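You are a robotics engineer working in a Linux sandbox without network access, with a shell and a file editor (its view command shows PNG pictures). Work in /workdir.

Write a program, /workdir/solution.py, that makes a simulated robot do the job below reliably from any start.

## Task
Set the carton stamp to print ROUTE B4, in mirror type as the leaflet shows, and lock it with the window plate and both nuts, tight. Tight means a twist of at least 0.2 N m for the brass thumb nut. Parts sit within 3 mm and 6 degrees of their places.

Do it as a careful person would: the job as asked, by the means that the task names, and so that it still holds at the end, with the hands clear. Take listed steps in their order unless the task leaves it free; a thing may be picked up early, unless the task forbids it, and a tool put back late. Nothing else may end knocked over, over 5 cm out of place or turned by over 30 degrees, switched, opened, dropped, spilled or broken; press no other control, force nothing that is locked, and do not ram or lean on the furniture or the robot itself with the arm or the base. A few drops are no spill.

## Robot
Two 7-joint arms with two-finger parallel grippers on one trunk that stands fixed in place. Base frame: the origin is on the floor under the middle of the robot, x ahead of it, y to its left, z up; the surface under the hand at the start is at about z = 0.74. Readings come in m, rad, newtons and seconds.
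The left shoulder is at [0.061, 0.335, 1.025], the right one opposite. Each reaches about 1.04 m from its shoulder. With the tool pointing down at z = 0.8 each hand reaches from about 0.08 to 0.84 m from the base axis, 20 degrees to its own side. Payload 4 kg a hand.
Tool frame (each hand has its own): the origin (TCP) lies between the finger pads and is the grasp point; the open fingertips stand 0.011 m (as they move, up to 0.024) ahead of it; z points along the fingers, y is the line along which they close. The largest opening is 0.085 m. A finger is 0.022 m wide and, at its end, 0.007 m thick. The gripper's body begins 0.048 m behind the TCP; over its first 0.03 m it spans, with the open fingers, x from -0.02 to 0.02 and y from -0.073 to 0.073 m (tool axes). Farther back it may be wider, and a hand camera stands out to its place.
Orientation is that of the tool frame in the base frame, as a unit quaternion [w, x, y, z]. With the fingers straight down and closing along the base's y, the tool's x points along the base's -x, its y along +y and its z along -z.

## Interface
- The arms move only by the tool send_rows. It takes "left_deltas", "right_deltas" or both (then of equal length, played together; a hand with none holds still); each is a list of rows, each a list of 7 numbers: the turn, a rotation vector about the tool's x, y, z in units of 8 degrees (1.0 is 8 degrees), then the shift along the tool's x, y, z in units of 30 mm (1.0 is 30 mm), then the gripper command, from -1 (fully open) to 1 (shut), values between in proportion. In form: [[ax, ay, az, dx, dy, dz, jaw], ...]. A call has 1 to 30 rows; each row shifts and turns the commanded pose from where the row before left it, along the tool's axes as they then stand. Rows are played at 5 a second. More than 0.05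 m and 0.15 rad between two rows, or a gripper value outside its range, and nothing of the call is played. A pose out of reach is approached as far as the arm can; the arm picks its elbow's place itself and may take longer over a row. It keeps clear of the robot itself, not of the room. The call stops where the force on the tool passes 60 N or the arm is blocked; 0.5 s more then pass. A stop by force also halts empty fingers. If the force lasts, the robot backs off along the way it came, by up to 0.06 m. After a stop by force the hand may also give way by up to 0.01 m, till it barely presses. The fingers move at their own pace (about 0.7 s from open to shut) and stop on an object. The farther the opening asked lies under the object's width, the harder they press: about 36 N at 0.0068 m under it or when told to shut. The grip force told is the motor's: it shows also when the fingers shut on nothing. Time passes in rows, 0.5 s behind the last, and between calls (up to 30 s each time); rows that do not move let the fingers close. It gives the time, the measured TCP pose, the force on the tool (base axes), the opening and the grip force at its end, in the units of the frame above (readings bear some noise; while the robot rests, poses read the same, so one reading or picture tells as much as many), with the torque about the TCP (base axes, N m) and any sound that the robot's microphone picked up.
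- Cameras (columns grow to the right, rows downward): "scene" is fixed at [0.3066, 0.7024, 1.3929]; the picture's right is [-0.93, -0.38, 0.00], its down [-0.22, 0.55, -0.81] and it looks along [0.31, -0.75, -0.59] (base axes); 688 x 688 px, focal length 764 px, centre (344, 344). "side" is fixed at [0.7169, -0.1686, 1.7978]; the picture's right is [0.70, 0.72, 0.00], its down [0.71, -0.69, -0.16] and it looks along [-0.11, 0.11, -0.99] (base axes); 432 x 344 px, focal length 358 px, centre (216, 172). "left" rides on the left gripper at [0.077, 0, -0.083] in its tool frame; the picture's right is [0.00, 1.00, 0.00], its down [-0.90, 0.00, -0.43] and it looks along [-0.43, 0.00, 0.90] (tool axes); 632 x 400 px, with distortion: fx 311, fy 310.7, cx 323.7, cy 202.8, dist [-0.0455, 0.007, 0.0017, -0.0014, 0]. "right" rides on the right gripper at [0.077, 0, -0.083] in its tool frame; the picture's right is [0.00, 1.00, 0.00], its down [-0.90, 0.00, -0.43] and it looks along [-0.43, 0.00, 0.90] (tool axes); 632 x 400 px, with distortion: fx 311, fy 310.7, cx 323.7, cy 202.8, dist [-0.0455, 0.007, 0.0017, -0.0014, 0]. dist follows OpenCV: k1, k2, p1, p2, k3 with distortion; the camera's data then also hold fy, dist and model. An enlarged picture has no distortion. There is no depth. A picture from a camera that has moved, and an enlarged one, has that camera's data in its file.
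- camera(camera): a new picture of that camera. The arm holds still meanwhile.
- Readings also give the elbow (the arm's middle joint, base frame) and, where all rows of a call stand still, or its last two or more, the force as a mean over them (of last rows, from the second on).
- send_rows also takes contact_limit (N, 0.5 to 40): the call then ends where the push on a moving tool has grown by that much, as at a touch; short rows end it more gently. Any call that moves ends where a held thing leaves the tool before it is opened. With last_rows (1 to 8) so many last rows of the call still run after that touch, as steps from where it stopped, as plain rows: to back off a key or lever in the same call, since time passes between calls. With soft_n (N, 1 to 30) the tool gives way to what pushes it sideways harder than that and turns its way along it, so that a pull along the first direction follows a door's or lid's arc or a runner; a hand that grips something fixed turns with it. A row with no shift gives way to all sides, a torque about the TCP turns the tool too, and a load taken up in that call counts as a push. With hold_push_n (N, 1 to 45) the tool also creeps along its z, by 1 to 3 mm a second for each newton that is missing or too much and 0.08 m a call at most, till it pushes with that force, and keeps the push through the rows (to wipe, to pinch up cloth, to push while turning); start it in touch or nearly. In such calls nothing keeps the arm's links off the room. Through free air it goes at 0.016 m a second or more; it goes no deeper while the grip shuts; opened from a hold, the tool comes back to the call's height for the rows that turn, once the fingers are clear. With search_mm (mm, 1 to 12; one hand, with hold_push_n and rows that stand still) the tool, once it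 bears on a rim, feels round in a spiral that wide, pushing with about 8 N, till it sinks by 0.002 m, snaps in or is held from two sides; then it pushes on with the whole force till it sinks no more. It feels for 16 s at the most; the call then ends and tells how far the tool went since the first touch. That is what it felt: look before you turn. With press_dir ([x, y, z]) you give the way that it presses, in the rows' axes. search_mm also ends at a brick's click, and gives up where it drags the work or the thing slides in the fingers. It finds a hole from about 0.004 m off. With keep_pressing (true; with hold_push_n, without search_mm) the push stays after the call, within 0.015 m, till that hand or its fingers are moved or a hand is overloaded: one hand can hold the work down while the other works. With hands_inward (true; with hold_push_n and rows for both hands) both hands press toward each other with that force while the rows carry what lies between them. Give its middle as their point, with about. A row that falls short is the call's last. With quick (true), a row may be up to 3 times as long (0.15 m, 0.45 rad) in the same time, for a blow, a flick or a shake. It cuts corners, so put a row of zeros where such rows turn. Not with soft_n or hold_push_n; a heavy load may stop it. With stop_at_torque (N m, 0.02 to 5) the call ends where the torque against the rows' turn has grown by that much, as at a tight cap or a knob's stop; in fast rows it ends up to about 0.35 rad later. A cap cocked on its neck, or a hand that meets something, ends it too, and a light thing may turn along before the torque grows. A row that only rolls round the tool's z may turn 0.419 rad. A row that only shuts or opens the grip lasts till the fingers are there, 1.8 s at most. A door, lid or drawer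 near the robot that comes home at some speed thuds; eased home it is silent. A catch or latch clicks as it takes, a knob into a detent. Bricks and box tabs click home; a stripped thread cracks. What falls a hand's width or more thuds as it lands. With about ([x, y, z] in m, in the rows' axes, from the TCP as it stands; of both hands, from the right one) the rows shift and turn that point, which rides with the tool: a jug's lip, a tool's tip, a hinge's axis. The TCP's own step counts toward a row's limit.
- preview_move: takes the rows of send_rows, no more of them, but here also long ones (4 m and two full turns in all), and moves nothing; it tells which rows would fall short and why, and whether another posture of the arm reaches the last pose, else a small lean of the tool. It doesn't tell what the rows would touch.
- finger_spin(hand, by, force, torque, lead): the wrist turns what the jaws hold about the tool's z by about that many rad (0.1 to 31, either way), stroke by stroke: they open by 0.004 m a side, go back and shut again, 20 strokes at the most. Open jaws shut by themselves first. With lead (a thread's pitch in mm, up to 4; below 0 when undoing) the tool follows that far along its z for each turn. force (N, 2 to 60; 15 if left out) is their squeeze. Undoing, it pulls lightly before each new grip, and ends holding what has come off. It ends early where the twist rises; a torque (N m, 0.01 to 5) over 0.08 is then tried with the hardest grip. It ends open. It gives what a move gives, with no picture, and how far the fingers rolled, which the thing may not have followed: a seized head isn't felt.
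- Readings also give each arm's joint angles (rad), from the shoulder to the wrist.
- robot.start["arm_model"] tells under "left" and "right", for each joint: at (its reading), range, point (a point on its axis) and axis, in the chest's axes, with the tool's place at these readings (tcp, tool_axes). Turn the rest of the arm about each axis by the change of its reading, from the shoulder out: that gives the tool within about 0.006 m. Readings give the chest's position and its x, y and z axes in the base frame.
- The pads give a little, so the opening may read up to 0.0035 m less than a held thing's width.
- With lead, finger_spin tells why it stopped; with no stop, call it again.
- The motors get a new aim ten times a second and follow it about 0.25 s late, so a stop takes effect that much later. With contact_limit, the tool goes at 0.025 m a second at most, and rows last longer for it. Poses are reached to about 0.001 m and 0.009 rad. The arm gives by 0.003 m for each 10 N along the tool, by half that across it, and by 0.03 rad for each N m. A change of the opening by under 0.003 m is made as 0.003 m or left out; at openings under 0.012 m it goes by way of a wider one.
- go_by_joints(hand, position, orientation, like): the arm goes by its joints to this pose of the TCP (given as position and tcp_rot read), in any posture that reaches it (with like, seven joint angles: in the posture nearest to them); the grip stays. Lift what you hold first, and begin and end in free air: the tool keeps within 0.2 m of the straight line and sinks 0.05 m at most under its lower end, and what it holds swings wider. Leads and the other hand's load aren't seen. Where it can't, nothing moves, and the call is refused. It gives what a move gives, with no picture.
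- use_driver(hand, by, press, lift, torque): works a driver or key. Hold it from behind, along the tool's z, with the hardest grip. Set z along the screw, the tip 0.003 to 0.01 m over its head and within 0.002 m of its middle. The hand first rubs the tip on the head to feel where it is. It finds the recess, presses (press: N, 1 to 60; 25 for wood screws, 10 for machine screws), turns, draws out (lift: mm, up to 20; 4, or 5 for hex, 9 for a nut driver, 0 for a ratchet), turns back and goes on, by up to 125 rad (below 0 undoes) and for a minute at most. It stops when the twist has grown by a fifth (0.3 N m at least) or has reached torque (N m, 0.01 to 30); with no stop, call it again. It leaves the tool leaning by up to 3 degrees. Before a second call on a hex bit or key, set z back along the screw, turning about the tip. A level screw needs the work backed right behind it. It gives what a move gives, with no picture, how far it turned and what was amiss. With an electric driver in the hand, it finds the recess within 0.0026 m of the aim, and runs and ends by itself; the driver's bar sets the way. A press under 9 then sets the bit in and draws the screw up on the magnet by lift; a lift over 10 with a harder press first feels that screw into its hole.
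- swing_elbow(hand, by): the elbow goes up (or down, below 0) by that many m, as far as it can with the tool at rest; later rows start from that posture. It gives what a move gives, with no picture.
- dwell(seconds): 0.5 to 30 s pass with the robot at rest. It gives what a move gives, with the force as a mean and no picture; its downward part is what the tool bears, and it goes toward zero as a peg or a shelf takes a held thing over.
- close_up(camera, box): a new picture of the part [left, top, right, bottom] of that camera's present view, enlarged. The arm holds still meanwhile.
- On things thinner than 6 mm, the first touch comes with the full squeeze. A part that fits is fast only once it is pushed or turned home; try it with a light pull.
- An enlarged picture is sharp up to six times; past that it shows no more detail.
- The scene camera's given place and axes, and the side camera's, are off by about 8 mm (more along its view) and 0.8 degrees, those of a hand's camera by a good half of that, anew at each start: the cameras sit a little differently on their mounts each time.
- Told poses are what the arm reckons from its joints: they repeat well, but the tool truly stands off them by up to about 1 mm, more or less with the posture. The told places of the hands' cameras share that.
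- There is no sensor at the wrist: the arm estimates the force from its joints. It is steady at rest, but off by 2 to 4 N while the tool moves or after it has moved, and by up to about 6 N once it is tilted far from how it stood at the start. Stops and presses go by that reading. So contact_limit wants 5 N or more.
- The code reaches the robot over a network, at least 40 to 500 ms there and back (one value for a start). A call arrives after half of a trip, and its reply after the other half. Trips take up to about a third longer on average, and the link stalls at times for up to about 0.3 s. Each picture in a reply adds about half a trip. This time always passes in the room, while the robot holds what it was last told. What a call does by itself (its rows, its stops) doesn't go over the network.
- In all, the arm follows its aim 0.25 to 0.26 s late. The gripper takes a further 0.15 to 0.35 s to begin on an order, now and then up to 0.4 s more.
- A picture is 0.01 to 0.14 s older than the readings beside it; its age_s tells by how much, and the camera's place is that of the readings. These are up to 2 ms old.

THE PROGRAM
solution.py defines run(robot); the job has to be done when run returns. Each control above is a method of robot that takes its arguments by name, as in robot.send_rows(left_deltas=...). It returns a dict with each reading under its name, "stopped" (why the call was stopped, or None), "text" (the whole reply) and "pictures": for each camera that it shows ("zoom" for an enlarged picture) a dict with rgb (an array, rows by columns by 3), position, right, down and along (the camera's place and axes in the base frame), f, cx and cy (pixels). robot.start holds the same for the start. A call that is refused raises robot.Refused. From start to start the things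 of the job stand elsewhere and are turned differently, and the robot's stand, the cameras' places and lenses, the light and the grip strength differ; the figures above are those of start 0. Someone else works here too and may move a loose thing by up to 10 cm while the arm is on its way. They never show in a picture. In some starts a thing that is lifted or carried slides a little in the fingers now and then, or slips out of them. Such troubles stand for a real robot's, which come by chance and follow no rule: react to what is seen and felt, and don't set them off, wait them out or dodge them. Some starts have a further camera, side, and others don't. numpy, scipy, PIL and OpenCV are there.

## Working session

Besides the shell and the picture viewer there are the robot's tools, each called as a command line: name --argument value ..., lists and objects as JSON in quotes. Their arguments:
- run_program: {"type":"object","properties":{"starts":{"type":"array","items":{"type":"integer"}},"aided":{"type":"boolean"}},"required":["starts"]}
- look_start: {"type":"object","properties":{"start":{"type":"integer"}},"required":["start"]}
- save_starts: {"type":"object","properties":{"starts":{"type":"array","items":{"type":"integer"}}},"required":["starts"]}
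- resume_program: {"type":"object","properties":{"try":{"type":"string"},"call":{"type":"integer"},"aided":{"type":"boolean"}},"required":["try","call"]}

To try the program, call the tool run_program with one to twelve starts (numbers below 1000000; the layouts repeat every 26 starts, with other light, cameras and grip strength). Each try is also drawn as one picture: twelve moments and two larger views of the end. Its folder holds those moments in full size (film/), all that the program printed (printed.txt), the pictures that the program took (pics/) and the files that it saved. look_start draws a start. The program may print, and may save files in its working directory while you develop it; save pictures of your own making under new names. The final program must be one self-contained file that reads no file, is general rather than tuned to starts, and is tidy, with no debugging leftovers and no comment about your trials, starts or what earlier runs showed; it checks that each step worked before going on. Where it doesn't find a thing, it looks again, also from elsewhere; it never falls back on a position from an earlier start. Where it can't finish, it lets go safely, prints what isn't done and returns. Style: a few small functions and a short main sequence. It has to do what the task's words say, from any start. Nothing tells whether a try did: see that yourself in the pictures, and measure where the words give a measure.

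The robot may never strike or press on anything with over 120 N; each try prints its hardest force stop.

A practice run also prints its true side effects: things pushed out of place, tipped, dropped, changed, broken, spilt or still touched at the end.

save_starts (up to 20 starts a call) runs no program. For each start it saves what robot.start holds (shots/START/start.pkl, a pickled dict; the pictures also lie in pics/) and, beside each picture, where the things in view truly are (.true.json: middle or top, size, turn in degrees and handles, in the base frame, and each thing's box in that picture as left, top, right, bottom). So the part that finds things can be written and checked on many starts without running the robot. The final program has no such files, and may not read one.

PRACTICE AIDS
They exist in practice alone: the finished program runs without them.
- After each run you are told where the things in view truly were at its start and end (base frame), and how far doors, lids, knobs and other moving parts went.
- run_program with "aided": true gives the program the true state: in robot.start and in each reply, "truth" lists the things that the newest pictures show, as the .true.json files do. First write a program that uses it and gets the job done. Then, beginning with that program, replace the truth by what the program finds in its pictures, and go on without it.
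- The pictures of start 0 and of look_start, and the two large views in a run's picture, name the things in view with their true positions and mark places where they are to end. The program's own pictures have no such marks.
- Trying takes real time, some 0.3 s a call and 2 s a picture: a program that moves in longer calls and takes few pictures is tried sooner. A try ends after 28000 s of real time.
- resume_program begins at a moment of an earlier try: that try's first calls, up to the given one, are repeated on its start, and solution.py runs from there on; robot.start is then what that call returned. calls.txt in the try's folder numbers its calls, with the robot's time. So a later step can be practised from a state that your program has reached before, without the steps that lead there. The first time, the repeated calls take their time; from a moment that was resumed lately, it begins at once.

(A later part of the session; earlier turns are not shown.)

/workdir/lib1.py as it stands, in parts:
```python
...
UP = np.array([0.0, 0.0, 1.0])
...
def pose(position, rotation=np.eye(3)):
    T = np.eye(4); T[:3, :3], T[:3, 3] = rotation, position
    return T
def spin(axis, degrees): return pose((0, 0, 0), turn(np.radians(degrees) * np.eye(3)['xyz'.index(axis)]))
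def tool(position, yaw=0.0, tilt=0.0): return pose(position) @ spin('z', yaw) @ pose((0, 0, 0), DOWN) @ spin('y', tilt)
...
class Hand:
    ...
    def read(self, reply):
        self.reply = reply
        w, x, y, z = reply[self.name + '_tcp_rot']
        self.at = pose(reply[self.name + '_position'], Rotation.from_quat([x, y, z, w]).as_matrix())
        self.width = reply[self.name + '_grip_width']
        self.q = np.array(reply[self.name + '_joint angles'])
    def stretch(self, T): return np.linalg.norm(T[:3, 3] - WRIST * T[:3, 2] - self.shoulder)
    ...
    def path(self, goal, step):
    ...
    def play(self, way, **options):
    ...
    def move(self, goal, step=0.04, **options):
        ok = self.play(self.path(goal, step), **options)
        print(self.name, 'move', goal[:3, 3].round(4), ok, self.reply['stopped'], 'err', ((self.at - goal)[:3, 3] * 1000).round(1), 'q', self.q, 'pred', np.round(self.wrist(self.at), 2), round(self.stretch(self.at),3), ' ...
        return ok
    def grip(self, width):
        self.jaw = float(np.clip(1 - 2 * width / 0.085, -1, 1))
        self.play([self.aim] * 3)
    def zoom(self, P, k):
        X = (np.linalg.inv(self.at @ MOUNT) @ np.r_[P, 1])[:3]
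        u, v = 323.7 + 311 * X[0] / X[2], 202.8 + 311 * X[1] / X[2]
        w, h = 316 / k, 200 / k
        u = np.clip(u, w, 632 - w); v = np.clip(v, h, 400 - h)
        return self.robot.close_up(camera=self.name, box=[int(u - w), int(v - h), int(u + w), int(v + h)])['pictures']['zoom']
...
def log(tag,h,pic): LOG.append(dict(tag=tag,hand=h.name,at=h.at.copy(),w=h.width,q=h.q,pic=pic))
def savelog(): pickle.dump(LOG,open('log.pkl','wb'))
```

```bash
cd /workdir && cat meas.py && cat t2.py && cat dump.py && cat mont.py && cat kin.py
```

```text
import numpy as np,cv2,pickle
from scipy.spatial.transform import Rotation as Rot
from scipy.optimize import least_squares
from scipy.ndimage import map_coordinates, gaussian_filter
def camR(pic): return np.c_[pic['right'],pic['down'],pic['along']]
def proj(pic,P,e):
    R=camR(pic); X=(P-pic['position'])@R
    X=(X-e[:3])@Rot.from_rotvec(e[3:6]).as_matrix()
    return X[:,:2]/X[:,2:]*pic['f']+[pic['cx']-.5,pic['cy']-.5]
def back(pic,uv,z,e=np.zeros(6)):
    R=camR(pic); uv=np.atleast_2d(uv)
    d=np.c_[(uv-[pic['cx']-.5,pic['cy']-.5])/pic['f'],np.ones(len(uv))]@(R@Rot.from_rotvec(e[3:6]).as_matrix()).T
    c=pic['position']+R@e[:3]
    return c+d*((z-c[2])/d[:,2:])
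def top(pic,z,x0,x1,y0,y1,res,e=np.zeros(6)):
    xs=np.arange(x1,x0,-res);ys=np.arange(y1,y0,-res)
    X,Y=np.meshgrid(xs,ys,indexing='ij')
    uv=proj(pic,np.c_[X.ravel(),Y.ravel(),np.full(X.size,z)],e).reshape(*X.shape,2).astype('float32')
    return cv2.remap(pic['rgb'],uv[...,0],uv[...,1],cv2.INTER_CUBIC),xs,ys
def seg(a,b,n=6,m=0.15):
    a=np.array(a,float);b=np.array(b,float);t=np.linspace(m,1-m,n)[:,None]
    return np.stack([a+(b-a)*t,a+(b-a)*(t+0.01)],1)
def rect(x0,x1,y0,y1,z,n=6):
    c=[(x0,y0,z),(x1,y0,z),(x1,y1,z),(x0,y1,z)]
    return np.concatenate([seg(c[i],c[(i+1)%4],n) for i in range(4)])
POL=[None]
def find(pic,S,e,rng):
    img=gaussian_filter(pic['rgb'].astype(float),(0.8,0.8,0))
    a=proj(pic,S[:,0],e);b=proj(pic,S[:,1],e);t=b-a;t/=np.linalg.norm(t,axis=1,keepdims=True);n=np.c_[-t[:,1],t[:,0]]
    s=np.arange(-rng,rng+.01,0.25)
    P=a[:,None,None]+n[:,None,None]*s[None,:,None,None]+t[:,None,None]*np.arange(-3,4)[None,None,:,None]
    pr=np.stack([map_coordinates(img[...,c]/100,[P[...,1],P[...,0]],order=1,mode='nearest').mean(2) for c in range(3)],-1)
    d=pr[:,4:]-pr[:,:-4]
    g=np.linalg.norm(d,axis=-1) if POL[0] is None else d@np.array(POL[0]); k=g.argmax(1)
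    i=np.arange(len(k));kk=np.clip(k,1,g.shape[1]-2);a0,a1,a2=g[i,kk-1],g[i,kk],g[i,kk+1];sub=np.clip((a0-a2)/(2*(a0-2*a1+a2)-1e-9),-.5,.5)*0.25
    H,W=img.shape[:2]
    ok=(a[:,0]>5)&(a[:,0]<W-5)&(a[:,1]>5)&(a[:,1]<H-5)&(k>0)&(k<g.shape[1]-1)&(g.max(1)>0.015)
    return a+n*(s[2:-2][k]+sub)[:,None],n,ok
def fit(pics,model,x0,rngs=(8,4,2),prior=None):
    x=np.array(x0,float)
    for rng in rngs:
        F=[find(p,*model(x,i),rng) for i,p in enumerate(pics)]
        def res(x):
            out=[]
            for i,p in enumerate(pics):
                S,e=model(x,i);q,n,ok=F[i]
                out.append((((proj(p,S[:,0],e)-q)*n).sum(1))[ok])
            if prior: out.append(prior(x))
            return np.concatenate(out)
        r=least_squares(res,x,loss='cauchy',f_scale=max(rng/4,0.5),x_scale=0.001); x=r.x
        print(rng,len(r.fun),np.median(abs(r.fun)))
    return x
def draw(pics,model,x,k=1.5):
    ims=[]
    for i,p in enumerate(pics):
        im=cv2.resize(np.clip(p['rgb'][:396,:,::-1]*1.4,0,255).astype('uint8'),None,fx=k,fy=k,interpolation=cv2.INTER_CUBIC)
        S,e=model(x,i)
        for u in proj(p,S[:,0],e): 
            if abs(u).max()<2000: cv2.circle(im,tuple(int(v*16) for v in (u+.5)*k-.5),20,(0,255,0),-1,cv2.LINE_AA,4)
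        ims.append(im)
    if len(ims)%2: ims.append(ims[0]*0)
    cv2.imwrite('m.png',np.vstack([np.hstack(ims[i:i+2]) for i in range(0,len(ims),2)]))
from meas import *
import sys,io,contextlib
np.set_printoptions(suppress=True,precision=2,linewidth=170)
POL[0]=[0,0,1]
E={}
for s in (0,5,12,13):
  L=pickle.load(open(f'runs/008_start{s}/log.pkl','rb')); S0=L[-1]["S"]+[0,0,0.004]
  for hand in ('left','right'):
    pics=[l['pic'] for l in L if l['tag']=='stamp' and l['hand']==hand]
    def model(x,i):
        px,py,pitch=x[6:9]
        S=np.concatenate([rect(-px/2,px/2,k*pitch-py/2,k*pitch+py/2,0) for k in range(-3,4)])
        S=S@Rot.from_rotvec([0,0,x[12]]).as_matrix().T@Rot.from_rotvec(x[16+6*i:19+6*i]).as_matrix().T+S0+x[9:12]+x[13+6*i:16+6*i]
        return S,x[:6]
    x=np.array([0]*6+[0.031,0.019,0.021,0,0,0,0]+[0]*6*len(pics),float)
    w=np.tile([0.0003]*3+[0.001]*3,len(pics))
    with contextlib.redirect_stdout(io.StringIO()):
        x=fit(pics,model,x,(30,20,10),prior=lambda x:np.r_[x[13:]/w*100,x[:3]/0.005,x[3:6]/0.01,(x[6:9]-[0.031,0.019,0.021])/1e-6])
        x=fit(pics,model,x,(5,3),prior=lambda x:np.r_[x[13:]/w*1.5,x[:3]/0.01,x[3:6]/0.02,(x[8:9]-0.021)/1e-6])
    print(s,hand,'e',x[:6]*1000,'dims',x[6:9]*1000,'pos',x[9:13]*1000,'\n   off rms',np.sqrt((x[13:].reshape(-1,6)**2).mean(0))*1000)
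    E[s,hand]=x[:6]
pickle.dump(E,open('E.pkl','wb'))
draw(pics[:6],model,x,1.3)
import json,glob,pickle,numpy as np
import sys
for s in map(int,sys.argv[1:]):
    d=pickle.load(open(f'shots/{s}/start.pkl','rb'))
    th={}
    for f in sorted(glob.glob(f'shots/{s}/pics/*.true.json')):
        for t in json.load(open(f))['things']:
            th[(t['name'],tuple(t['centre']))]=t
    print('== start',s,list(d['pictures']),'L',d['left_position'],d['left_tcp_rot'],'R',d['right_position'],d['right_tcp_rot'],'chest',d['chest position'], 'scene',d['pictures']['scene']['position'])
    print('   '+'; '.join(f"{k[0].replace('letter ','').replace(' block','').replace('figure ','').replace('brass thumb ','')} {t['centre']} {t['yaw']:.0f}"+(f" {t['size']}" if 'stamp' in k[0] or 'plate' in k[0] else '') for k,t in sorted(th.items())))
import cv2,numpy as np,sys,glob,os
# usage: mont.py dir cols scale names...
d=sys.argv[1];cols=int(sys.argv[2]);sc=float(sys.argv[3]);names=sys.argv[4:]
fs=[f for n in names for f in sorted(glob.glob(f'{d}/{n}*.png'))]
ims=[]
W,H=int(632*sc),int(400*sc)
for f in fs:
    x=cv2.imread(f)
    if x.shape[1]==632 and not os.environ.get('NOFLIP'): x=x[::-1,::-1]
    k=min(W/x.shape[1],H/x.shape[0]); x=cv2.resize(x,None,fx=k,fy=k,interpolation=cv2.INTER_CUBIC if k>1 else cv2.INTER_AREA)
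    o=np.zeros((H,W,3),'uint8'); o[:x.shape[0],:x.shape[1]]=np.clip(x[:H,:W]*float(os.environ.get('GAIN',1.4)),0,255)
    cv2.putText(o,os.path.basename(f)[:-4],(5,18),0,0.55,(0,255,255),1); ims.append(o)
while len(ims)%cols: ims.append(np.zeros((H,W,3),'uint8'))
cv2.imwrite('m.png',np.vstack([np.hstack(ims[i:i+cols]) for i in range(0,len(ims),cols)]))
import pickle,numpy as np
from scipy.spatial.transform import Rotation as Rot
from scipy.optimize import minimize
np.set_printoptions(suppress=True,precision=4,linewidth=150)
d=pickle.load(open('shots/0/start.pkl','rb'))
def fk(m,q):
    R=np.eye(3);t=np.zeros(3);pts=[]
    for a,p,ax,x in zip(m['at'],m['point'],m['axis'],q):
        p=np.array(p);ax=np.array(ax)/np.linalg.norm(ax);pts.append(R@p+t)
        r=Rot.from_rotvec(ax*(x-a)).as_matrix(); t=t+R@(p-r@p);R=R@r
    return R@m['tcp']+t,R@np.array(m['tool_axes']).T,np.array(pts)
if __name__=='__main__':
  for h in('left','right'):
    m=d['arm_model'][h]
    p,R,pts=fk(m,[0,0,0,0.035,0,0,0]);print(p,'\n',pts,np.linalg.norm(pts[5]-pts[1]),np.linalg.norm(pts[5]-p))
    for q4 in (0.1,0.2,0.3,0.4,0.6):
        p,R,pts=fk(m,[0,1.4,0,q4,0,0,0]);print(q4,np.linalg.norm(pts[5]-[0.06,np.sign(pts[0][1])*0.33,0]))
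```

View /workdir/start0/pics/000_scene.png

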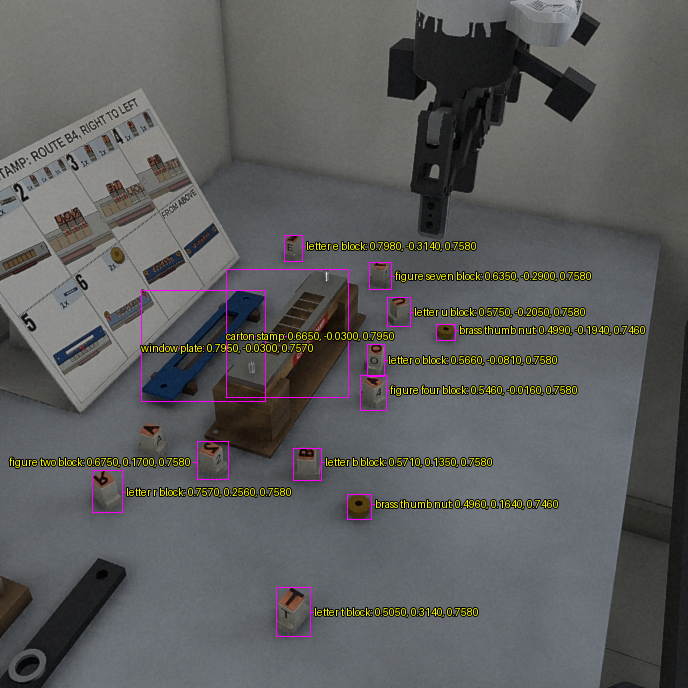

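```bash
cd /workdir && python dump.py 0 1 2 3 4 5 6 7 8 9 10 11 12 | grep -v '==' | cut -c1-700; python -c "
import json
print(json.dumps(json.load(open('shots/0/pics/000_scene.true.json')))[:2500])"
```

```text
   nut [0.496, 0.164, 0.746] -94; nut [0.499, -0.194, 0.746] 141; carton stamp [0.665, -0.03, 0.795] -90 [0.26, 0.052, 0.091]; four [0.546, -0.016, 0.758] -115; seven [0.635, -0.29, 0.758] -95; two [0.675, 0.17, 0.758] -96; b [0.571, 0.135, 0.758] 108; e [0.798, -0.314, 0.758] 180; o [0.566, -0.081, 0.758] -172; r [0.757, 0.256, 0.758] 67; t [0.505, 0.314, 0.758] 169; u [0.575, -0.205, 0.758] -36; window plate [0.795, -0.03, 0.757] -90 [0.256, 0.046, 0.006]
   nut [0.574, 0.011, 0.746] -83; nut [0.628, -0.102, 0.746] 81; carton stamp [0.715, 0.07, 0.795] -90 [0.26, 0.052, 0.091]; four [0.586, -0.249, 0.758] 73; seven [0.685, -0.19, 0.758] -95; b [0.51, 0.077, 0.758] -80; e [0.719, -0.144, 0.758] -32; o [0.447, -0.06, 0.758] 121; r [0.475, 0.241, 0.758] -18; t [0.724, 0.359, 0.758] -56; u [0.678, -0.246, 0.758] -18; window plate [0.845, 0.07, 0.757] -90 [0.256, 0.046, 0.006]
   nut [0.72, -0.19, 0.746] 39; nut [0.735, 0.228, 0.746] -80; carton stamp [0.665, 0.07, 0.795] -90 [0.26, 0.052, 0.091]; four [0.744, 0.106, 0.758] -14; seven [0.635, -0.19, 0.758] -95; b [0.715, 0.339, 0.758] -127; e [0.587, 0.074, 0.758] -14; o [0.775, -0.179, 0.758] 78; r [0.779, 0.323, 0.758] 157; t [0.45, 0.063, 0.758] 97; u [0.533, 0.05, 0.758] 156; window plate [0.795, 0.07, 0.757] -90 [0.256, 0.046, 0.006]
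   nut [0.426, -0.339, 0.746] -155; nut [0.623, 0.133, 0.746] 64; carton stamp [0.665, -0.08, 0.795] -90 [0.26, 0.052, 0.091]; four [0.529, -0.045, 0.758] 92; two [0.675, 0.12, 0.758] -96; b [0.844, -0.064, 0.758] -6; e [0.555, 0.052, 0.758] -144; o [0.745, -0.269, 0.758] -3; r [0.498, 0.229, 0.758] -32; t [0.59, -0.059, 0.758] 2; u [0.549, -0.273, 0.758] 38; window plate [0.795, -0.08, 0.757] -90 [0.256, 0.046, 0.006]
   nut [0.64, 0.024, 0.746] 112; nut [0.783, 0.214, 0.746] -52; carton stamp [0.715, 0.07, 0.795] -90 [0.26, 0.052, 0.091]; four [0.693, -0.137, 0.758] 31; seven [0.685, -0.19, 0.758] -95; b [0.616, 0.148, 0.758] -164; e [0.466, 0.002, 0.758] 7; o [0.643, -0.299, 0.758] 102; r [0.525, 0.165, 0.758] 27; t [0.737, 0.377, 0.758] 115; u [0.511, -0.135, 0.758] -109; window plate [0.845, 0.07, 0.757] -90 [0.256, 0.046, 0.006]
   nut [0.522, -0.161, 0.746] 142; nut [0.616, 0.204, 0.746] -136; carton stamp [0.665, 0.02, 0.795] -90 [0.26, 0.052, 0.091]; four [0.609, -0.187, 0.758] 111; seven [0.635, -0.24, 0.758] -95; two [0.675, 0.22, 0.758] -96; b [0.533, 0.042, 0.758] -104; e [0.594, -0.074, 0.758] -18; o [0.47, 0.052, 0.758] 37; r [0.535, 0.132, 0.758] 94; t [0.606, 0.259, 0.758] 70; u [0.542, -0.005, 0.758] 76; window plate [0.795, 0.02, 0.757] -90 [0.256, 0.046, 0.006]
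   nut [0.413, 0.0, 0.746] 167; nut [0.554, 0.067, 0.746] 126; carton stamp [0.665, -0.08, 0.795] -90 [0.26, 0.052, 0.091]; four [0.556, -0.128, 0.758] -155; seven [0.635, -0.34, 0.758] -95; two [0.675, 0.12, 0.758] -96; b [0.597, 0.137, 0.758] -25; e [0.503, -0.126, 0.758] -103; o [0.607, -0.28, 0.758] -7; r [0.581, 0.221, 0.758] 132; t [0.686, 0.179, 0.758] 10; u [0.793, -0.282, 0.758] 14; window plate [0.795, -0.08, 0.757] -90 [0.256, 0.046, 0.006]
   nut [0.548, 0.122, 0.746] -36; nut [0.607, 0.068, 0.746] -97; carton stamp [0.715, -0.03, 0.795] -90 [0.26, 0.052, 0.091]; four [0.749, -0.243, 0.758] 130; two [0.725, 0.17, 0.758] -96; b [0.55, 0.064, 0.758] 104; e [0.566, -0.079, 0.758] -120; o [0.743, -0.333, 0.758] -68; r [0.561, 0.288, 0.758] 158; t [0.744, 0.247, 0.758] 99; u [0.571, -0.226, 0.758] 71; window plate [0.845, -0.03, 0.757] -90 [0.256, 0.046, 0.006]
   nut [0.422, 0.016, 0.746] 65; nut [0.556, 0.16, 0.746] -154; carton stamp [0.665, 0.07, 0.795] -90 [0.26, 0.052, 0.091]; four [0.559, -0.128, 0.758] -143; seven [0.635, -0.19, 0.758] -95; two [0.675, 0.27, 0.758] -96; b [0.583, 0.347, 0.758] -103; e [0.72, -0.131, 0.758] -154; o [0.542, 0.093, 0.758] -65; r [0.782, 0.313, 0.758] -11; t [0.672, 0.342, 0.758] 127; u [0.584, 0.049, 0.758] 79; window plate [0.795, 0.07, 0.757] -90 [0.256, 0.046, 0.006]
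   nut [0.492, 0.056, 0.746] 71; nut [0.519, 0.006, 0.746] 95; carton stamp [0.665, -0.08, 0.795] -90 [0.26, 0.052, 0.091]; four [0.605, -0.155, 0.758] 176; seven [0.635, -0.34, 0.758] -95; two [0.675, 0.12, 0.758] -96; b [0.564, -0.204, 0.758] -8; e [0.492, -0.247, 0.758] -91; o [0.591, -0.362, 0.758] -168; r [0.798, 0.211, 0.758] -103; t [0.59, 0.202, 0.758] 102; u [0.7, -0.292, 0.758] -169; window plate [0.795, -0.076, 0.757] -88 [0.256, 0.046, 0.006]
   nut [0.522, -0.013, 0.746] 41; nut [0.532, 0.152, 0.746] 26; carton stamp [0.665, 0.02, 0.795] -90 [0.26, 0.052, 0.091]; four [0.499, -0.12, 0.758] 64; seven [0.635, -0.24, 0.758] -95; two [0.675, 0.22, 0.758] -96; b [0.533, 0.046, 0.758] 163; e [0.624, -0.364, 0.758] -172; o [0.728, -0.081, 0.758] -107; r [0.671, 0.306, 0.758] -130; t [0.739, 0.034, 0.758] 56; u [0.573, -0.07, 0.758] 106; window plate [0.795, 0.02, 0.757] -90 [0.256, 0.046, 0.006]
   nut [0.578, 0.048, 0.746] 5; nut [0.581, 0.274, 0.746] -66; carton stamp [0.665, 0.12, 0.795] -90 [0.26, 0.052, 0.091]; four [0.545, 0.164, 0.758] -121; seven [0.635, -0.14, 0.758] -95; b [0.676, 0.377, 0.758] -131; e [0.879, -0.168, 0.758] 31; o [0.664, -0.092, 0.758] -72; r [0.456, 0.191, 0.758] -15; t [0.732, 0.199, 0.758] -171; u [0.439, 0.084, 0.758] -19; window plate [0.8, 0.114, 0.757] -90 [0.256, 0.046, 0.006]
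   nut [0.487, 0.148, 0.746] 116; nut [0.56, -0.077, 0.746] 18; carton stamp [0.665, 0.02, 0.795] -90 [0.26, 0.052, 0.091]; four [0.59, -0.163, 0.758] 144; seven [0.635, -0.24, 0.758] -95; two [0.675, 0.22, 0.758] -96; b [0.636, 0.334, 0.758] 17; e [0.558, 0.084, 0.758] -17; o [0.72, -0.186, 0.758] -69; r [0.624, 0.229, 0.758] 130; t [0.927, 0.295, 0.758] -133; u [0.539, 0.015, 0.758] -152; window plate [0.795, 0.02, 0.757] -90 [0.256, 0.046, 0.006]
{"time_s": 0.0, "things": [{"name": "letter r block", "centre": [0.757, 0.256, 0.758], "size": [0.018, 0.03, 0.036], "yaw": 67.0, "tilt": 0, "foot_top_z": [0.74, 0.776], "box": [92, 470, 122, 512]}, {"name": "letter o block", "centre": [0.566, -0.081, 0.758], "size": [0.018, 0.03, 0.036], "yaw": -172.0, "tilt": 0, "foot_top_z": [0.74, 0.776], "box": [367, 344, 384, 376]}, {"name": "letter u block", "centre": [0.575, -0.205, 0.758], "size": [0.018, 0.03, 0.036], "yaw": -36.0, "tilt": 0, "foot_top_z": [0.74, 0.776], "box": [387, 297, 410, 326]}, {"name": "letter t block", "centre": [0.505, 0.314, 0.758], "size": [0.018, 0.03, 0.036], "yaw": 169.0, "tilt": 0, "foot_top_z": [0.74, 0.776], "box": [276, 587, 310, 636]}, {"name": "letter e block", "centre": [0.798, -0.314, 0.758], "size": [0.018, 0.03, 0.036], "yaw": 180.0, "tilt": 0, "foot_top_z": [0.74, 0.776], "box": [284, 235, 302, 261]}, {"name": "letter b block", "centre": [0.571, 0.135, 0.758], "size": [0.018, 0.03, 0.036], "yaw": 108.0, "tilt": 0, "foot_top_z": [0.74, 0.776], "box": [293, 448, 321, 480]}, {"name": "figure four block", "centre": [0.546, -0.016, 0.758], "size": [0.018, 0.03, 0.036], "yaw": -115.0, "tilt": 0, "foot_top_z": [0.74, 0.776], "box": [360, 375, 386, 410]}, {"name": "window plate", "centre": [0.795, -0.03, 0.757], "size": [0.256, 0.046, 0.006], "yaw":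 -90.0, "tilt": 0, "foot_top_z": [0.754, 0.76], "box": [141, 290, 265, 401]}, {"name": "brass thumb nut", "centre": [0.496, 0.164, 0.746], "size": [0.026, 0.026, 0.013], "yaw": -94.0, "tilt": 0, "foot_top_z": [0.74, 0.753], "box": [347, 494, 371, 519]}, {"name": "brass thumb nut", "centre": [0.499, -0.194, 0.746], "size": [0.026, 0.026, 0.013], "yaw": 141.0, "tilt": 0, "foot_top_z": [0.74, 0.753], "box": [436, 324, 455, 340]}, {"name": "figure seven block", "centre": [0.635, -0.29, 0.758], "size": [0.018, 0.03, 0.036], "yaw": -95.0, "tilt": 0, "foot_top_z": [0.74, 0.776], "box": [369, 262, 391, 289]}, {"name": "carton stamp", "centre": [0.665, -0.03, 0.795], "size": [0.26, 0.052, 0.091], "yaw": -90.0, "tilt": 0, "foot_top_z": [0.749, 0.84], "box": [226, 269, 348, 397]}, {"name": "figure two block", "centre": [0.675, 0.17, 0.758], "size": [0.018, 0.03, 0.036], "yaw": -96.0, "tilt": 0, "foot_top_z": [0.74, 0.776], "box": [197, 441, 228, 479]}]}
```

```bash
cd /workdir && cat > body.py <<'EOF'
def brief(h,tag=''):
    r=h.reply; print(tag,'p',h.at[:3,3].round(4),'w',h.width,'gf',r[h.name+'_grasp_force'],'F',r[h.name+'_ft_force'],'T',r[h.name+'_torque'],'t',r['t'],r['stopped'])
def tail(h):
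    print('   TEXT:',[l for l in h.reply['text'].split('\n') if not l.startswith(('left_','right_','t:','chest'))])
def run(robot):
    Hand.move=lambda self,goal,step=0.04,**o: self.play(self.path(goal,step),**o)
    L,R=Hand(robot,'left'),Hand(robot,'right')
    tr={t['name']:t for t in robot.start['truth']}
    S=np.array(tr['carton stamp']['centre']); S[2]=0.824
    L.move(tool((0.35,0.40,1.0),90))
    h=R
    b=tr['letter o block']; p=np.array(b['centre']); yaw=b['yaw']
    h.grip(0.045)
    h.move(tool((p[0],p[1],0.86),yaw)); log('a',h,h.zoom(p,2))
    h.move(tool((p[0],p[1],0.780),yaw),0.015); brief(h,'down'); log('a',h,h.zoom(p,2))
    h.grip(0.0); brief(h,'grip'); tail(h); log('a',h,h.zoom(p,2))
    h.move(tool((p[0],p[1],0.90),yaw),0.02); brief(h,'lift'); log('a',h,h.zoom(h.at[:3,3]+0.015*h.at[:3,2],2))
    P=S+(0,-0.042,0)
    for dx,dy in [(0,0),(0.001,0),(0.002,0.0),(0,0.002),(-0.002,-0.002)]:
        h.move(tool(P+(dx,dy,0.05),-90),0.02); h.play([h.aim]*2); brief(h,f'over {dx} {dy}')
        if dx==0 and dy==0: log('a',h,h.zoom(h.at[:3,3]+0.03*h.at[:3,2],2))
        h.move(tool(P+(dx,dy,0.022),-90),0.002,contact_limit=8); brief(h,' in'); 
        if h.at[2,3]>P[2]+0.034:
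            h.play([h.aim]*2,hold_push_n=8,search_mm=4); brief(h,' search'); tail(h)
        log('a',h,h.zoom(h.at[:3,3]+0.03*h.at[:3,2],2))
        h.move(pose(h.at[:3,3]+0.025*UP,h.aim[:3,:3]),0.01); brief(h,' out')
    h.move(tool(P+(0,0,0.05),-90),0.02)
    h.move(tool(P+(0,0,0.022),-90),0.002,contact_limit=8); brief(h,' in')
    h.grip(0.04); h.move(tool(P+(0,0,0.09),-90),0.02); log('a',h,h.zoom(P,2))
    savelog()
EOF
cat lib1.py body.py > solution.py
```

```text
(no output)
```

run_program --starts '[0]' --aided true

```text
start 0: the program ran to its end; ended at 74 s after 43 calls; force stops 0; side effects: none; picture: runs/009_start0/film.png
truly, at the start (base frame, m): letter r block middle [0.757, 0.256, 0.758], turned 67.0 degrees; letter o block middle [0.566, -0.081, 0.758], turned -172.0 degrees; letter u block middle [0.575, -0.205, 0.758], turned -36.0 degrees; letter t block middle [0.505, 0.314, 0.758], turned 169.0 degrees; letter e block middle [0.798, -0.314, 0.758], turned 180.0 degrees; letter b block middle [0.571, 0.135, 0.758], turned 108.0 degrees; figure four block middle [0.546, -0.016, 0.758], turned -115.0 degrees; window plate middle [0.795, -0.03, 0.757], turned -90.0 degrees; brass thumb nut middle [0.496, 0.164, 0.746], turned -94.0 degrees; brass thumb nut middle [0.499, -0.194, 0.746], turned 141.0 degrees; figure seven block middle [0.635, -0.29, 0.758], turned -95.0 degrees; carton stamp middle [0.665, -0.03, 0.795], turned -90.0 degrees; figure two block middle [0.675, 0.17, 0.758], turned -96.0 degrees
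truly, at the end (base frame, m): letter r block middle [0.757, 0.256, 0.758], turned 67.0 degrees; letter o block middle [0.665, -0.072, 0.832], turned -90.0 degrees; letter u block middle [0.575, -0.205, 0.758], turned -36.0 degrees; letter t block middle [0.505, 0.314, 0.758], turned 169.0 degrees; letter e block middle [0.798, -0.314, 0.758], turned 180.0 degrees; letter b block middle [0.571, 0.135, 0.758], turned 108.0 degrees; figure four block middle [0.546, -0.016, 0.758], turned -115.0 degrees; window plate middle [0.795, -0.03, 0.757], turned -90.0 degrees; brass thumb nut middle [0.496, 0.164, 0.746], turned -94.0 degrees; brass thumb nut middle [0.499, -0.194, 0.746], turned 141.0 degrees; carton stamp middle [0.665, -0.03, 0.795], turned -90.0 degrees; figure seven block middle [0.635, -0.29, 0.758], turned -95.0 degrees; figure two block middle [0.675, 0.17, 0.758], turned -96.0 degrees; letter a block middle [0.755, 0.17, 0.758], turned -88.0 degrees; leaflet middle [0.97, -0.057, 0.873], turned -90.0 degrees; black thumb nut middle [0.575, 0.482, 0.746], turned 90.0 degrees
.11, 0.0] t 40.1 stopped in row 9 (right hand): the force on the tool changed by as much as was asked; the commanded pose now lies on the row's line, as far along as the tool got
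 search p [ 0.6641 -0.0723  0.8539] w 0.02 gf 35.6 F [-0.8, -0.4, 1.4] T [0.16, 0.01, -0.04] t 45.3 stopped in row 2 (right hand): it sank and bears again, or is held from two sides; the commanded pose is now the measured one
   TEXT: ["right joints allow a turn about the tool's z of: [4.538, -2.269]", 'the right tool went since the first touch: [-0.0037, -0.0008, -0.0098]', 'stopped in row 2 (right hand): it sank and bears again, or is held from two sides; the commanded pose is now the measured one']
 out p [ 0.6643 -0.0725  0.879 ] w 0.02 gf 35.7 F [-0.3, 0.5, -1.6] T [0.06, 0.01, -0.11] t 47.0 None
over 0 0.002 p [ 0.6646 -0.0699  0.8739] w 0.02 gf 36.2 F [-0.9, 0.6, 0.0] T [-0.08, -0.09, 0.01] t 49.1 None
 in p [ 0.6651 -0.0696  0.864 ] w 0.02 gf 35.3 F [-1.6, 0.5, 1.4] T [-0.14, -0.25, -0.11] t 51.7 stopped in row 9 (right hand): the force on the tool changed by as much as was asked; the commanded pose now lies on the row's line, as far along as the tool got
 search p [ 0.664  -0.0718  0.854 ] w 0.02 gf 36.0 F [0.0, -0.5, 2.4] T [0.0, -0.08, -0.02] t 56.5 stopped in row 2 (right hand): it sank and bears again, or is held from two sides; the commanded pose is now the measured one
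   TEXT: ["right joints allow a turn about the tool's z of: [4.538, -2.269]", 'the right tool went since the first touch: [-0.0013, -0.0025, -0.0099]', 'stopped in row 2 (right hand): it sank and bears again, or is held from two sides; the commanded pose is now the measured one']
 out p [ 0.6638 -0.0721  0.8792] w 0.02 gf 35.6 F [0.0, 0.7, -0.2] T [-0.07, -0.09, -0.05] t 58.2 None
over -0.002 -0.002 p [ 0.6632 -0.0738  0.8737] w 0.02 gf 35.7 F [0.2, 0.8, 1.1] T [-0.11, 0.0, -0.02] t 60.4 None
 in p [ 0.664  -0.0731  0.8541] w 0.02 gf 35.9 F [-0.7, 0.7, 3.8] T [0.03, -0.22, 0.08] t 63.9 stopped in row 14 (right hand): the force on the tool changed by as much as was asked; the commanded pose now lies on the row's line, as far along as the tool got
 out p [ 0.663  -0.0736  0.8784] w 0.02 gf 35.8 F [-1.4, 0.0, 0.0] T [-0.03, -0.03, -0.06] t 65.6 None
 in p [ 0.6653 -0.0722  0.854 ] w 0.02 gf 35.8 F [-1.7, 0.2, 1.2] T [0.03, -0.11, -0.11] t 70.3 stopped in row 15 (right hand): the force on the tool changed by as much as was asked; the commanded pose now lies on the row's line, as far along as the tool got
```

```bash
cd /workdir && head -16 runs/009_start0/printed.txt | cut -c1-200; ls runs/009_start0/pics | head -30; NOFLIP=1 python mont.py runs/009_start0/pics 3 0.8 0 
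```

```text
down p [ 0.5659 -0.0813  0.7801] w 0.0452 gf 0.0 F [-0.4, 0.6, 1.3] T [-0.03, 0.13, 0.01] t 13.1 None
grip p [ 0.5657 -0.0813  0.7799] w 0.02 gf 35.7 F [-0.5, 0.6, 1.1] T [-0.02, 0.09, 0.01] t 15.4 None
   TEXT: ["right joints allow a turn about the tool's z of: [3.491, -4.014]"]
lift p [ 0.5659 -0.082   0.9005] w 0.02 gf 35.7 F [-1.3, 0.9, -1.1] T [-0.05, -0.08, -0.04] t 17.8 None
over 0 0 p [ 0.665  -0.0725  0.8728] w 0.02 gf 35.9 F [-0.2, 1.1, 1.7] T [-0.1, -0.03, -0.11] t 22.4 None
 in p [ 0.6653 -0.0725  0.854 ] w 0.02 gf 35.5 F [0.1, 0.2, 3.2] T [0.06, 0.01, 0.1] t 26.2 stopped in row 14 (right hand): the force on the tool changed by as much as was asked; the commanded pose no
 out p [ 0.6649 -0.072   0.8793] w 0.02 gf 35.8 F [0.0, 0.5, -0.5] T [-0.14, 0.04, -0.13] t 27.9 None
over 0.001 0 p [ 0.6663 -0.0719  0.8732] w 0.02 gf 35.6 F [-1.4, 0.1, 2.5] T [-0.08, -0.15, -0.04] t 29.9 None
 in p [ 0.6659 -0.0722  0.8541] w 0.02 gf 35.9 F [-1.3, -0.5, 0.8] T [0.05, -0.02, 0.04] t 33.7 stopped in row 14 (right hand): the force on the tool changed by as much as was asked; the commanded pos
 out p [ 0.6658 -0.0723  0.8789] w 0.02 gf 35.6 F [-0.5, -0.6, -1.2] T [0.08, -0.02, -0.08] t 35.4 None
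over 0.002 0.0 p [ 0.6675 -0.0718  0.8741] w 0.02 gf 36.2 F [-0.8, -0.8, 0.5] T [0.14, -0.01, 0.01] t 37.6 None
 in p [ 0.6678 -0.0716  0.864 ] w 0.02 gf 36.0 F [-0.8, -1.1, 1.6] T [0.15, -0.11, 0.0] t 40.1 stopped in row 9 (right hand): the force on the tool changed by as much as was asked; the commanded pose 
 search p [ 0.6641 -0.0723  0.8539] w 0.02 gf 35.6 F [-0.8, -0.4, 1.4] T [0.16, 0.01, -0.04] t 45.3 stopped in row 2 (right hand): it sank and bears again, or is held from two sides; the commanded pos
   TEXT: ["right joints allow a turn about the tool's z of: [4.538, -2.269]", 'the right tool went since the first touch: [-0.0037, -0.0008, -0.0098]', 'stopped in row 2 (right hand): it sank and bear
 out p [ 0.6643 -0.0725  0.879 ] w 0.02 gf 35.7 F [-0.3, 0.5, -1.6] T [0.06, 0.01, -0.11] t 47.0 None
over 0 0.002 p [ 0.6646 -0.0699  0.8739] w 0.02 gf 36.2 F [-0.9, 0.6, 0.0] T [-0.08, -0.09, 0.01] t 49.1 None
000_left.json
000_left.png
000_right.json
000_right.png
000_scene.json
000_scene.png
000_side.json
000_side.png
006_zoom.json
006_zoom.png
008_zoom.json
008_zoom.png
010_zoom.json
010_zoom.png
013_zoom.json
013_zoom.png
016_zoom.json
016_zoom.png
019_zoom.json
019_zoom.png
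025_zoom.json
025_zoom.png
033_zoom.json
033_zoom.png
040_zoom.json
040_zoom.png
047_zoom.json
047_zoom.png
054_zoom.json
054_zoom.png
```

View /workdir/m.png

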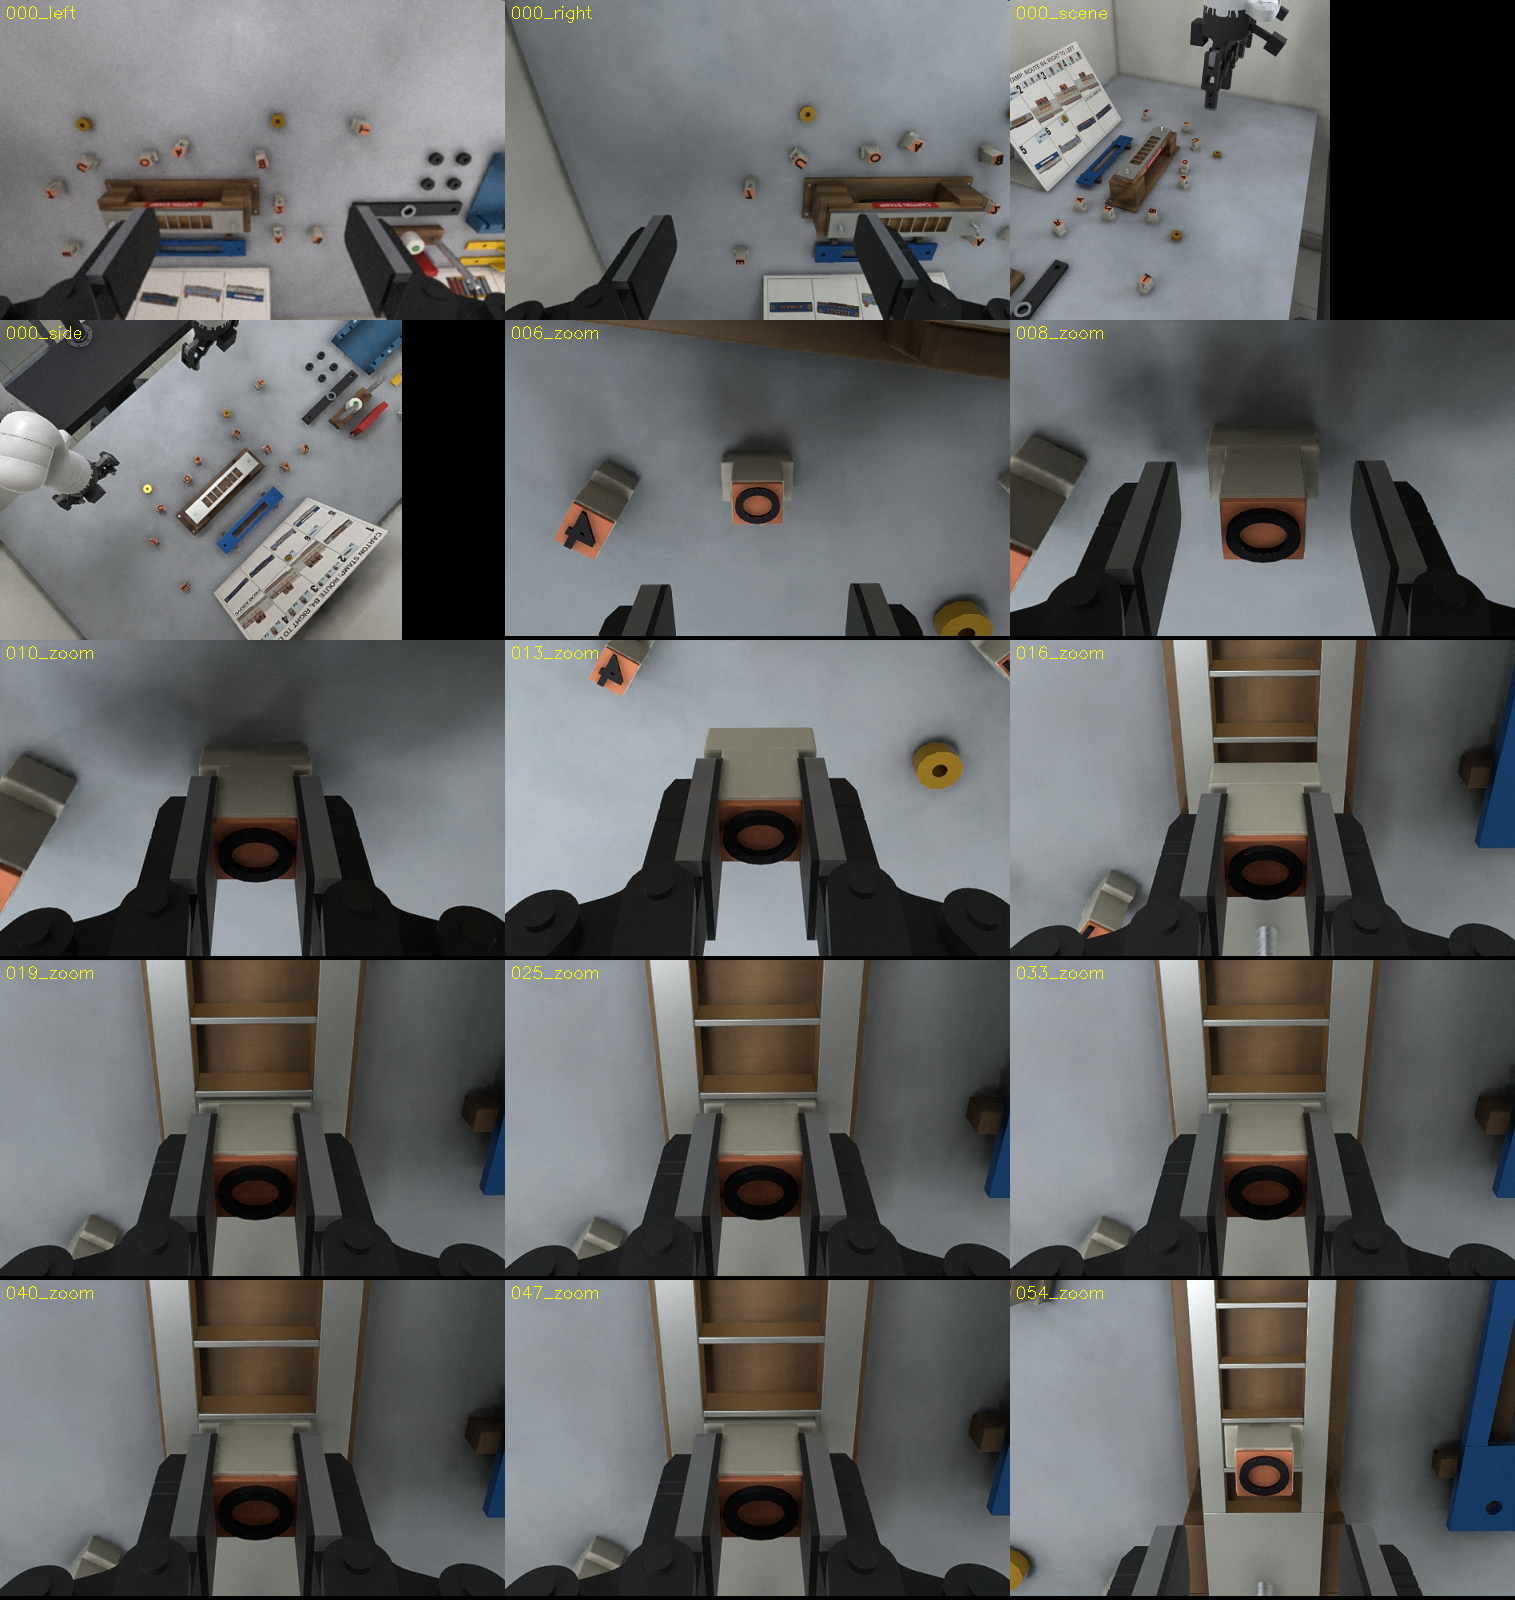

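```bash
cd /workdir && cat > body.py <<'EOF'
def brief(h,tag=''):
    r=h.reply; print(tag,'p',h.at[:3,3].round(4),'w',h.width,'gf',r[h.name+'_grasp_force'],'F',r[h.name+'_ft_force'],'T',r[h.name+'_torque'],'t',r['t'],(r['stopped'] or '')[:70])
def tail(h):
    print('   TEXT:',[l for l in h.reply['text'].split('\n') if not l.startswith(('left_','right_','t:','chest'))])
def run(robot):
    Hand.move=lambda self,goal,step=0.04,**o: self.play(self.path(goal,step),**o)
    L,R=Hand(robot,'left'),Hand(robot,'right')
    tr={t['name']:t for t in robot.start['truth']}
    S=np.array(tr['carton stamp']['centre']); S[2]=0.824
    R.move(tool((0.35,-0.40,1.0),-90))
    h=L
    p=np.array(tr['window plate']['centre'])
    for th in np.arange(0,20,0.5):
        G=pose(p)@spin('y',-th)@tool((0,0,0),90,25)
        G=G@pose((0,0,-0.0215+0.023*np.tan(np.radians(th))+0.001))
        if h.stretch(G)<0.724: break
    print('theta',th,G[:3,2],G[:3,3])
    h.grip(0.065)
    h.move(pose(0.12*UP)@G); log('a',h,h.zoom(p,1))
    h.move(pose(0.04*UP)@G); h.move(G,0.004,contact_limit=10); brief(h,'down'); log('a',h,h.zoom(p,1))
    h.grip(0.0); brief(h,'grip'); log('a',h,h.zoom(p,1))
    h.move(pose(0.03*UP)@G,0.006); brief(h,'lift'); log('a',h,h.zoom(p,1))
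    h.move(pose(0.13*UP)@G,0.02);  brief(h,'lift'); 
    D=pose(S+(0,0,0.003)-p)@G
    h.move(pose(0.06*UP)@D,0.02); h.read(robot.dwell(seconds=3)); brief(h,'over'); log('a',h,h.zoom(p,1))
    r=robot.close_up(camera='scene',box=[150,150,450,450]); print([t for t in r['truth'] if 'plate' in t['name']])
    h.move(pose(0.025*UP)@D,0.01)
    h.move(pose(-0.005*UP)@D,0.002,contact_limit=8); brief(h,'in'); log('a',h,h.zoom(p,1))
    r=robot.close_up(camera='scene',box=[150,150,450,450]); print([t for t in r['truth'] if 'plate' in t['name']])
    h.grip(0.065); h.move(pose(0.08*UP)@D,0.02); log('a',h,h.zoom(p,1))
    n=[np.array(t['centre']) for t in robot.start['truth'] if t['name']=='brass thumb nut']
    n=max(n,key=lambda q:q[1])
    h.grip(0.045)
    h.move(tool((n[0],n[1],0.93),90)); h.move(tool((n[0],n[1],0.84),90)); log('a',h,h.zoom(n,2))
    h.move(tool((n[0],n[1],0.767),90),0.01); h.grip(0); brief(h,'nut')
    h.move(tool((n[0],n[1],0.90),90),0.02); log('a',h,h.zoom(h.at[:3,3]+0.015*h.at[:3,2],2))
    P=S+(0,0.112,0.016+0.027)
    h.move(tool(P+(0.0015,0,0.012),90),0.02); log('a',h,h.zoom(h.at[:3,3]+0.015*h.at[:3,2],2))
    h.move(tool(P+(0.0015,0,-0.012),90),0.002,contact_limit=6); brief(h,'touch'); log('a',h,h.zoom(h.at[:3,3]+0.015*h.at[:3,2],2))
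    h.play([h.aim]*2,hold_push_n=6,search_mm=4); brief(h,' search'); tail(h)
    for i in range(4):
        h.read(robot.finger_spin(hand=h.name,by=25,lead=1.25,torque=0.4)); brief(h,'spin'); tail(h)
        log('a',h,h.zoom(h.at[:3,3]+0.015*h.at[:3,2],2))
    h.aim=h.at.copy(); h.jaw=0; h.move(pose(0.05*UP)@h.at)
    savelog()
EOF
cat lib1.py body.py > solution.py
```

```text
(no output)
```

run_program --starts '[1]' --aided true

```text
start 1: the program ran to its end; ended at 315 s after 45 calls; force stops 0; side effects: none; picture: runs/010_start1/film.png
truly, at the start (base frame, m): letter r block middle [0.475, 0.241, 0.758], turned -18.0 degrees; letter o block middle [0.447, -0.06, 0.758], turned 121.0 degrees; letter u block middle [0.678, -0.246, 0.758], turned -18.0 degrees; letter t block middle [0.724, 0.359, 0.758], turned -56.0 degrees; letter e block middle [0.719, -0.144, 0.758], turned -32.0 degrees; letter b block middle [0.51, 0.077, 0.758], turned -80.0 degrees; figure four block middle [0.586, -0.249, 0.758], turned 73.0 degrees; window plate middle [0.845, 0.07, 0.757], turned -90.0 degrees; brass thumb nut middle [0.574, 0.011, 0.746], turned -83.0 degrees; brass thumb nut middle [0.628, -0.102, 0.746], turned 81.0 degrees; figure seven block middle [0.685, -0.19, 0.758], turned -95.0 degrees; carton stamp middle [0.715, 0.07, 0.795], turned -90.0 degrees
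truly, at the end (base frame, m): letter r block middle [0.475, 0.241, 0.758], turned -18.0 degrees; letter o block middle [0.447, -0.06, 0.758], turned 121.0 degrees; letter u block middle [0.678, -0.246, 0.758], turned -18.0 degrees; letter t block middle [0.724, 0.359, 0.758], turned -56.0 degrees; letter e block middle [0.719, -0.144, 0.758], turned -32.0 degrees; letter b block middle [0.51, 0.077, 0.758], turned -80.0 degrees; figure four block middle [0.586, -0.249, 0.758], turned 73.0 degrees; window plate middle [0.715, 0.07, 0.827], turned -90.0 degrees; brass thumb nut middle [0.714, 0.182, 0.836], turned 154.0 degrees; brass thumb nut middle [0.628, -0.102, 0.746], turned 81.0 degrees; carton stamp middle [0.715, 0.07, 0.795], turned -90.0 degrees; figure two block middle [0.725, 0.27, 0.758], turned -96.0 degrees; letter a block middle [0.805, 0.27, 0.758], turned -88.0 degrees; leaflet middle [1.006, 0.043, 0.873], turned -89.0 degrees; arch post middle [0.82, 0.508, 0.817], turned 90.0 degrees; figure seven block middle [0.685, -0.19, 0.758], turned -95.0 degrees
.42261826 -0.87743975] [0.84169789 0.07614985 0.76976832]
down p [0.8422 0.0757 0.7702] w 0.0653 gf 0.0 F [1.1, -0.2, 2.5] T [0.2, 0.53, -0.07] t 15.3 
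grip p [0.8427 0.0757 0.771 ] w 0.046 gf 27.5 F [-0.1, 0.5, 3.1] T [0.17, 0.38, -0.12] t 18.6 
lift p [0.8416 0.076  0.7986] w 0.046 gf 27.5 F [0.6, 0.4, -0.8] T [-0.09, 0.21, 0.1] t 21.1 
lift p [0.8412 0.0764 0.8991] w 0.046 gf 28.0 F [1.3, -0.3, -0.2] T [0.25, 0.36, 0.02] t 23.9 
over p [0.7119 0.0759 0.8992] w 0.046 gf 27.3 F [2.2, 0.1, -1.5] T [-0.03, 0.37, -0.03] t 30.1 
[{'name': 'window plate', 'centre': [0.716, 0.07, 0.885], 'size': [0.256, 0.046, 0.006], 'yaw': -90.0, 'tilt': 0, 'foot_top_z': [0.882, 0.888]}]
in p [0.7116 0.0758 0.8544] w 0.046 gf 28.0 F [0.5, 0.2, 3.1] T [0.15, 0.47, 0.04] t 35.8 stopped in row 10 (left hand): the force on the tool changed by as muc
[{'name': 'window plate', 'centre': [0.715, 0.07, 0.841], 'size': [0.256, 0.046, 0.006], 'yaw': -90.0, 'tilt': 1, 'foot_top_z': [0.837, 0.845]}]
nut p [0.5741 0.0108 0.7671] w 0.0256 gf 27.8 F [0.7, 0.1, 0.6] T [0.19, 0.17, 0.09] t 51.5 
touch p [0.717  0.1822 0.8673] w 0.0256 gf 27.8 F [1.4, 1.2, 1.8] T [-0.1, 0.23, -0.02] t 60.9 stopped in row 9 (left hand): the force on the tool changed by as much
 search p [0.7148 0.1804 0.8634] w 0.0244 gf 28.1 F [-0.5, -0.3, 1.2] T [-0.02, 0.08, 0.14] t 73.0 stopped in row 2 (left hand): it sank and bears again, or is held from
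   TEXT: ["left joints allow a turn about the tool's z of: [1.92, -4.712]", 'the left tool went since the first touch: [-0.0022, -0.0017, -0.0038]', 'stopped in row 2 (left hand): it sank and bears again, or is held from two sides; the commanded pose is now the measured one']
spin p [0.7147 0.1812 0.86  ] w 0.0372 gf 0.1 F [0.7, 0.0, 0.5] T [-0.18, 0.4, -0.08] t 134.6 
   TEXT: ['fingers rolled: 14.137', 'strokes: 6']
spin p [0.7161 0.1823 0.8573] w 0.036 gf 0.1 F [-0.2, -0.2, -0.2] T [0.11, 0.09, 0.24] t 208.0 
   TEXT: ['fingers rolled: 15.708', 'strokes: 6']
spin p [0.7148 0.182  0.8541] w 0.036 gf 0.0 F [-0.1, -0.2, -0.6] T [0.04, 0.2, 0.15] t 290.9 the twist at the wrist rose to the torque asked for
   TEXT: ['fingers rolled: 15.481', 'strokes: 7', 'stopped: the twist at the wrist rose to the torque asked for']
spin p [0.7144 0.1819 0.8541] w 0.036 gf 0.0 F [-0.9, 0.7, -0.7] T [-0.14, 0.02, 0.01] t 312.4 the twist at the wrist rose to the torque asked for
   TEXT: ['fingers rolled: 0.035', 'strokes: 2', 'stopped: the twist at the wrist rose to the torque asked for']
```

```bash
cd /workdir && head -2 runs/010_start1/printed.txt | cut -c1-200; rm runs/010_start1/pics/000*; NOFLIP=1 python mont.py runs/010_start1/pics 4 0.62 0 
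```

```text
theta 14.5 [ 0.22692135 -0.42261826 -0.87743975] [0.84169789 0.07614985 0.76976832]
down p [0.8422 0.0757 0.7702] w 0.0653 gf 0.0 F [1.1, -0.2, 2.5] T [0.2, 0.53, -0.07] t 15.3 
```

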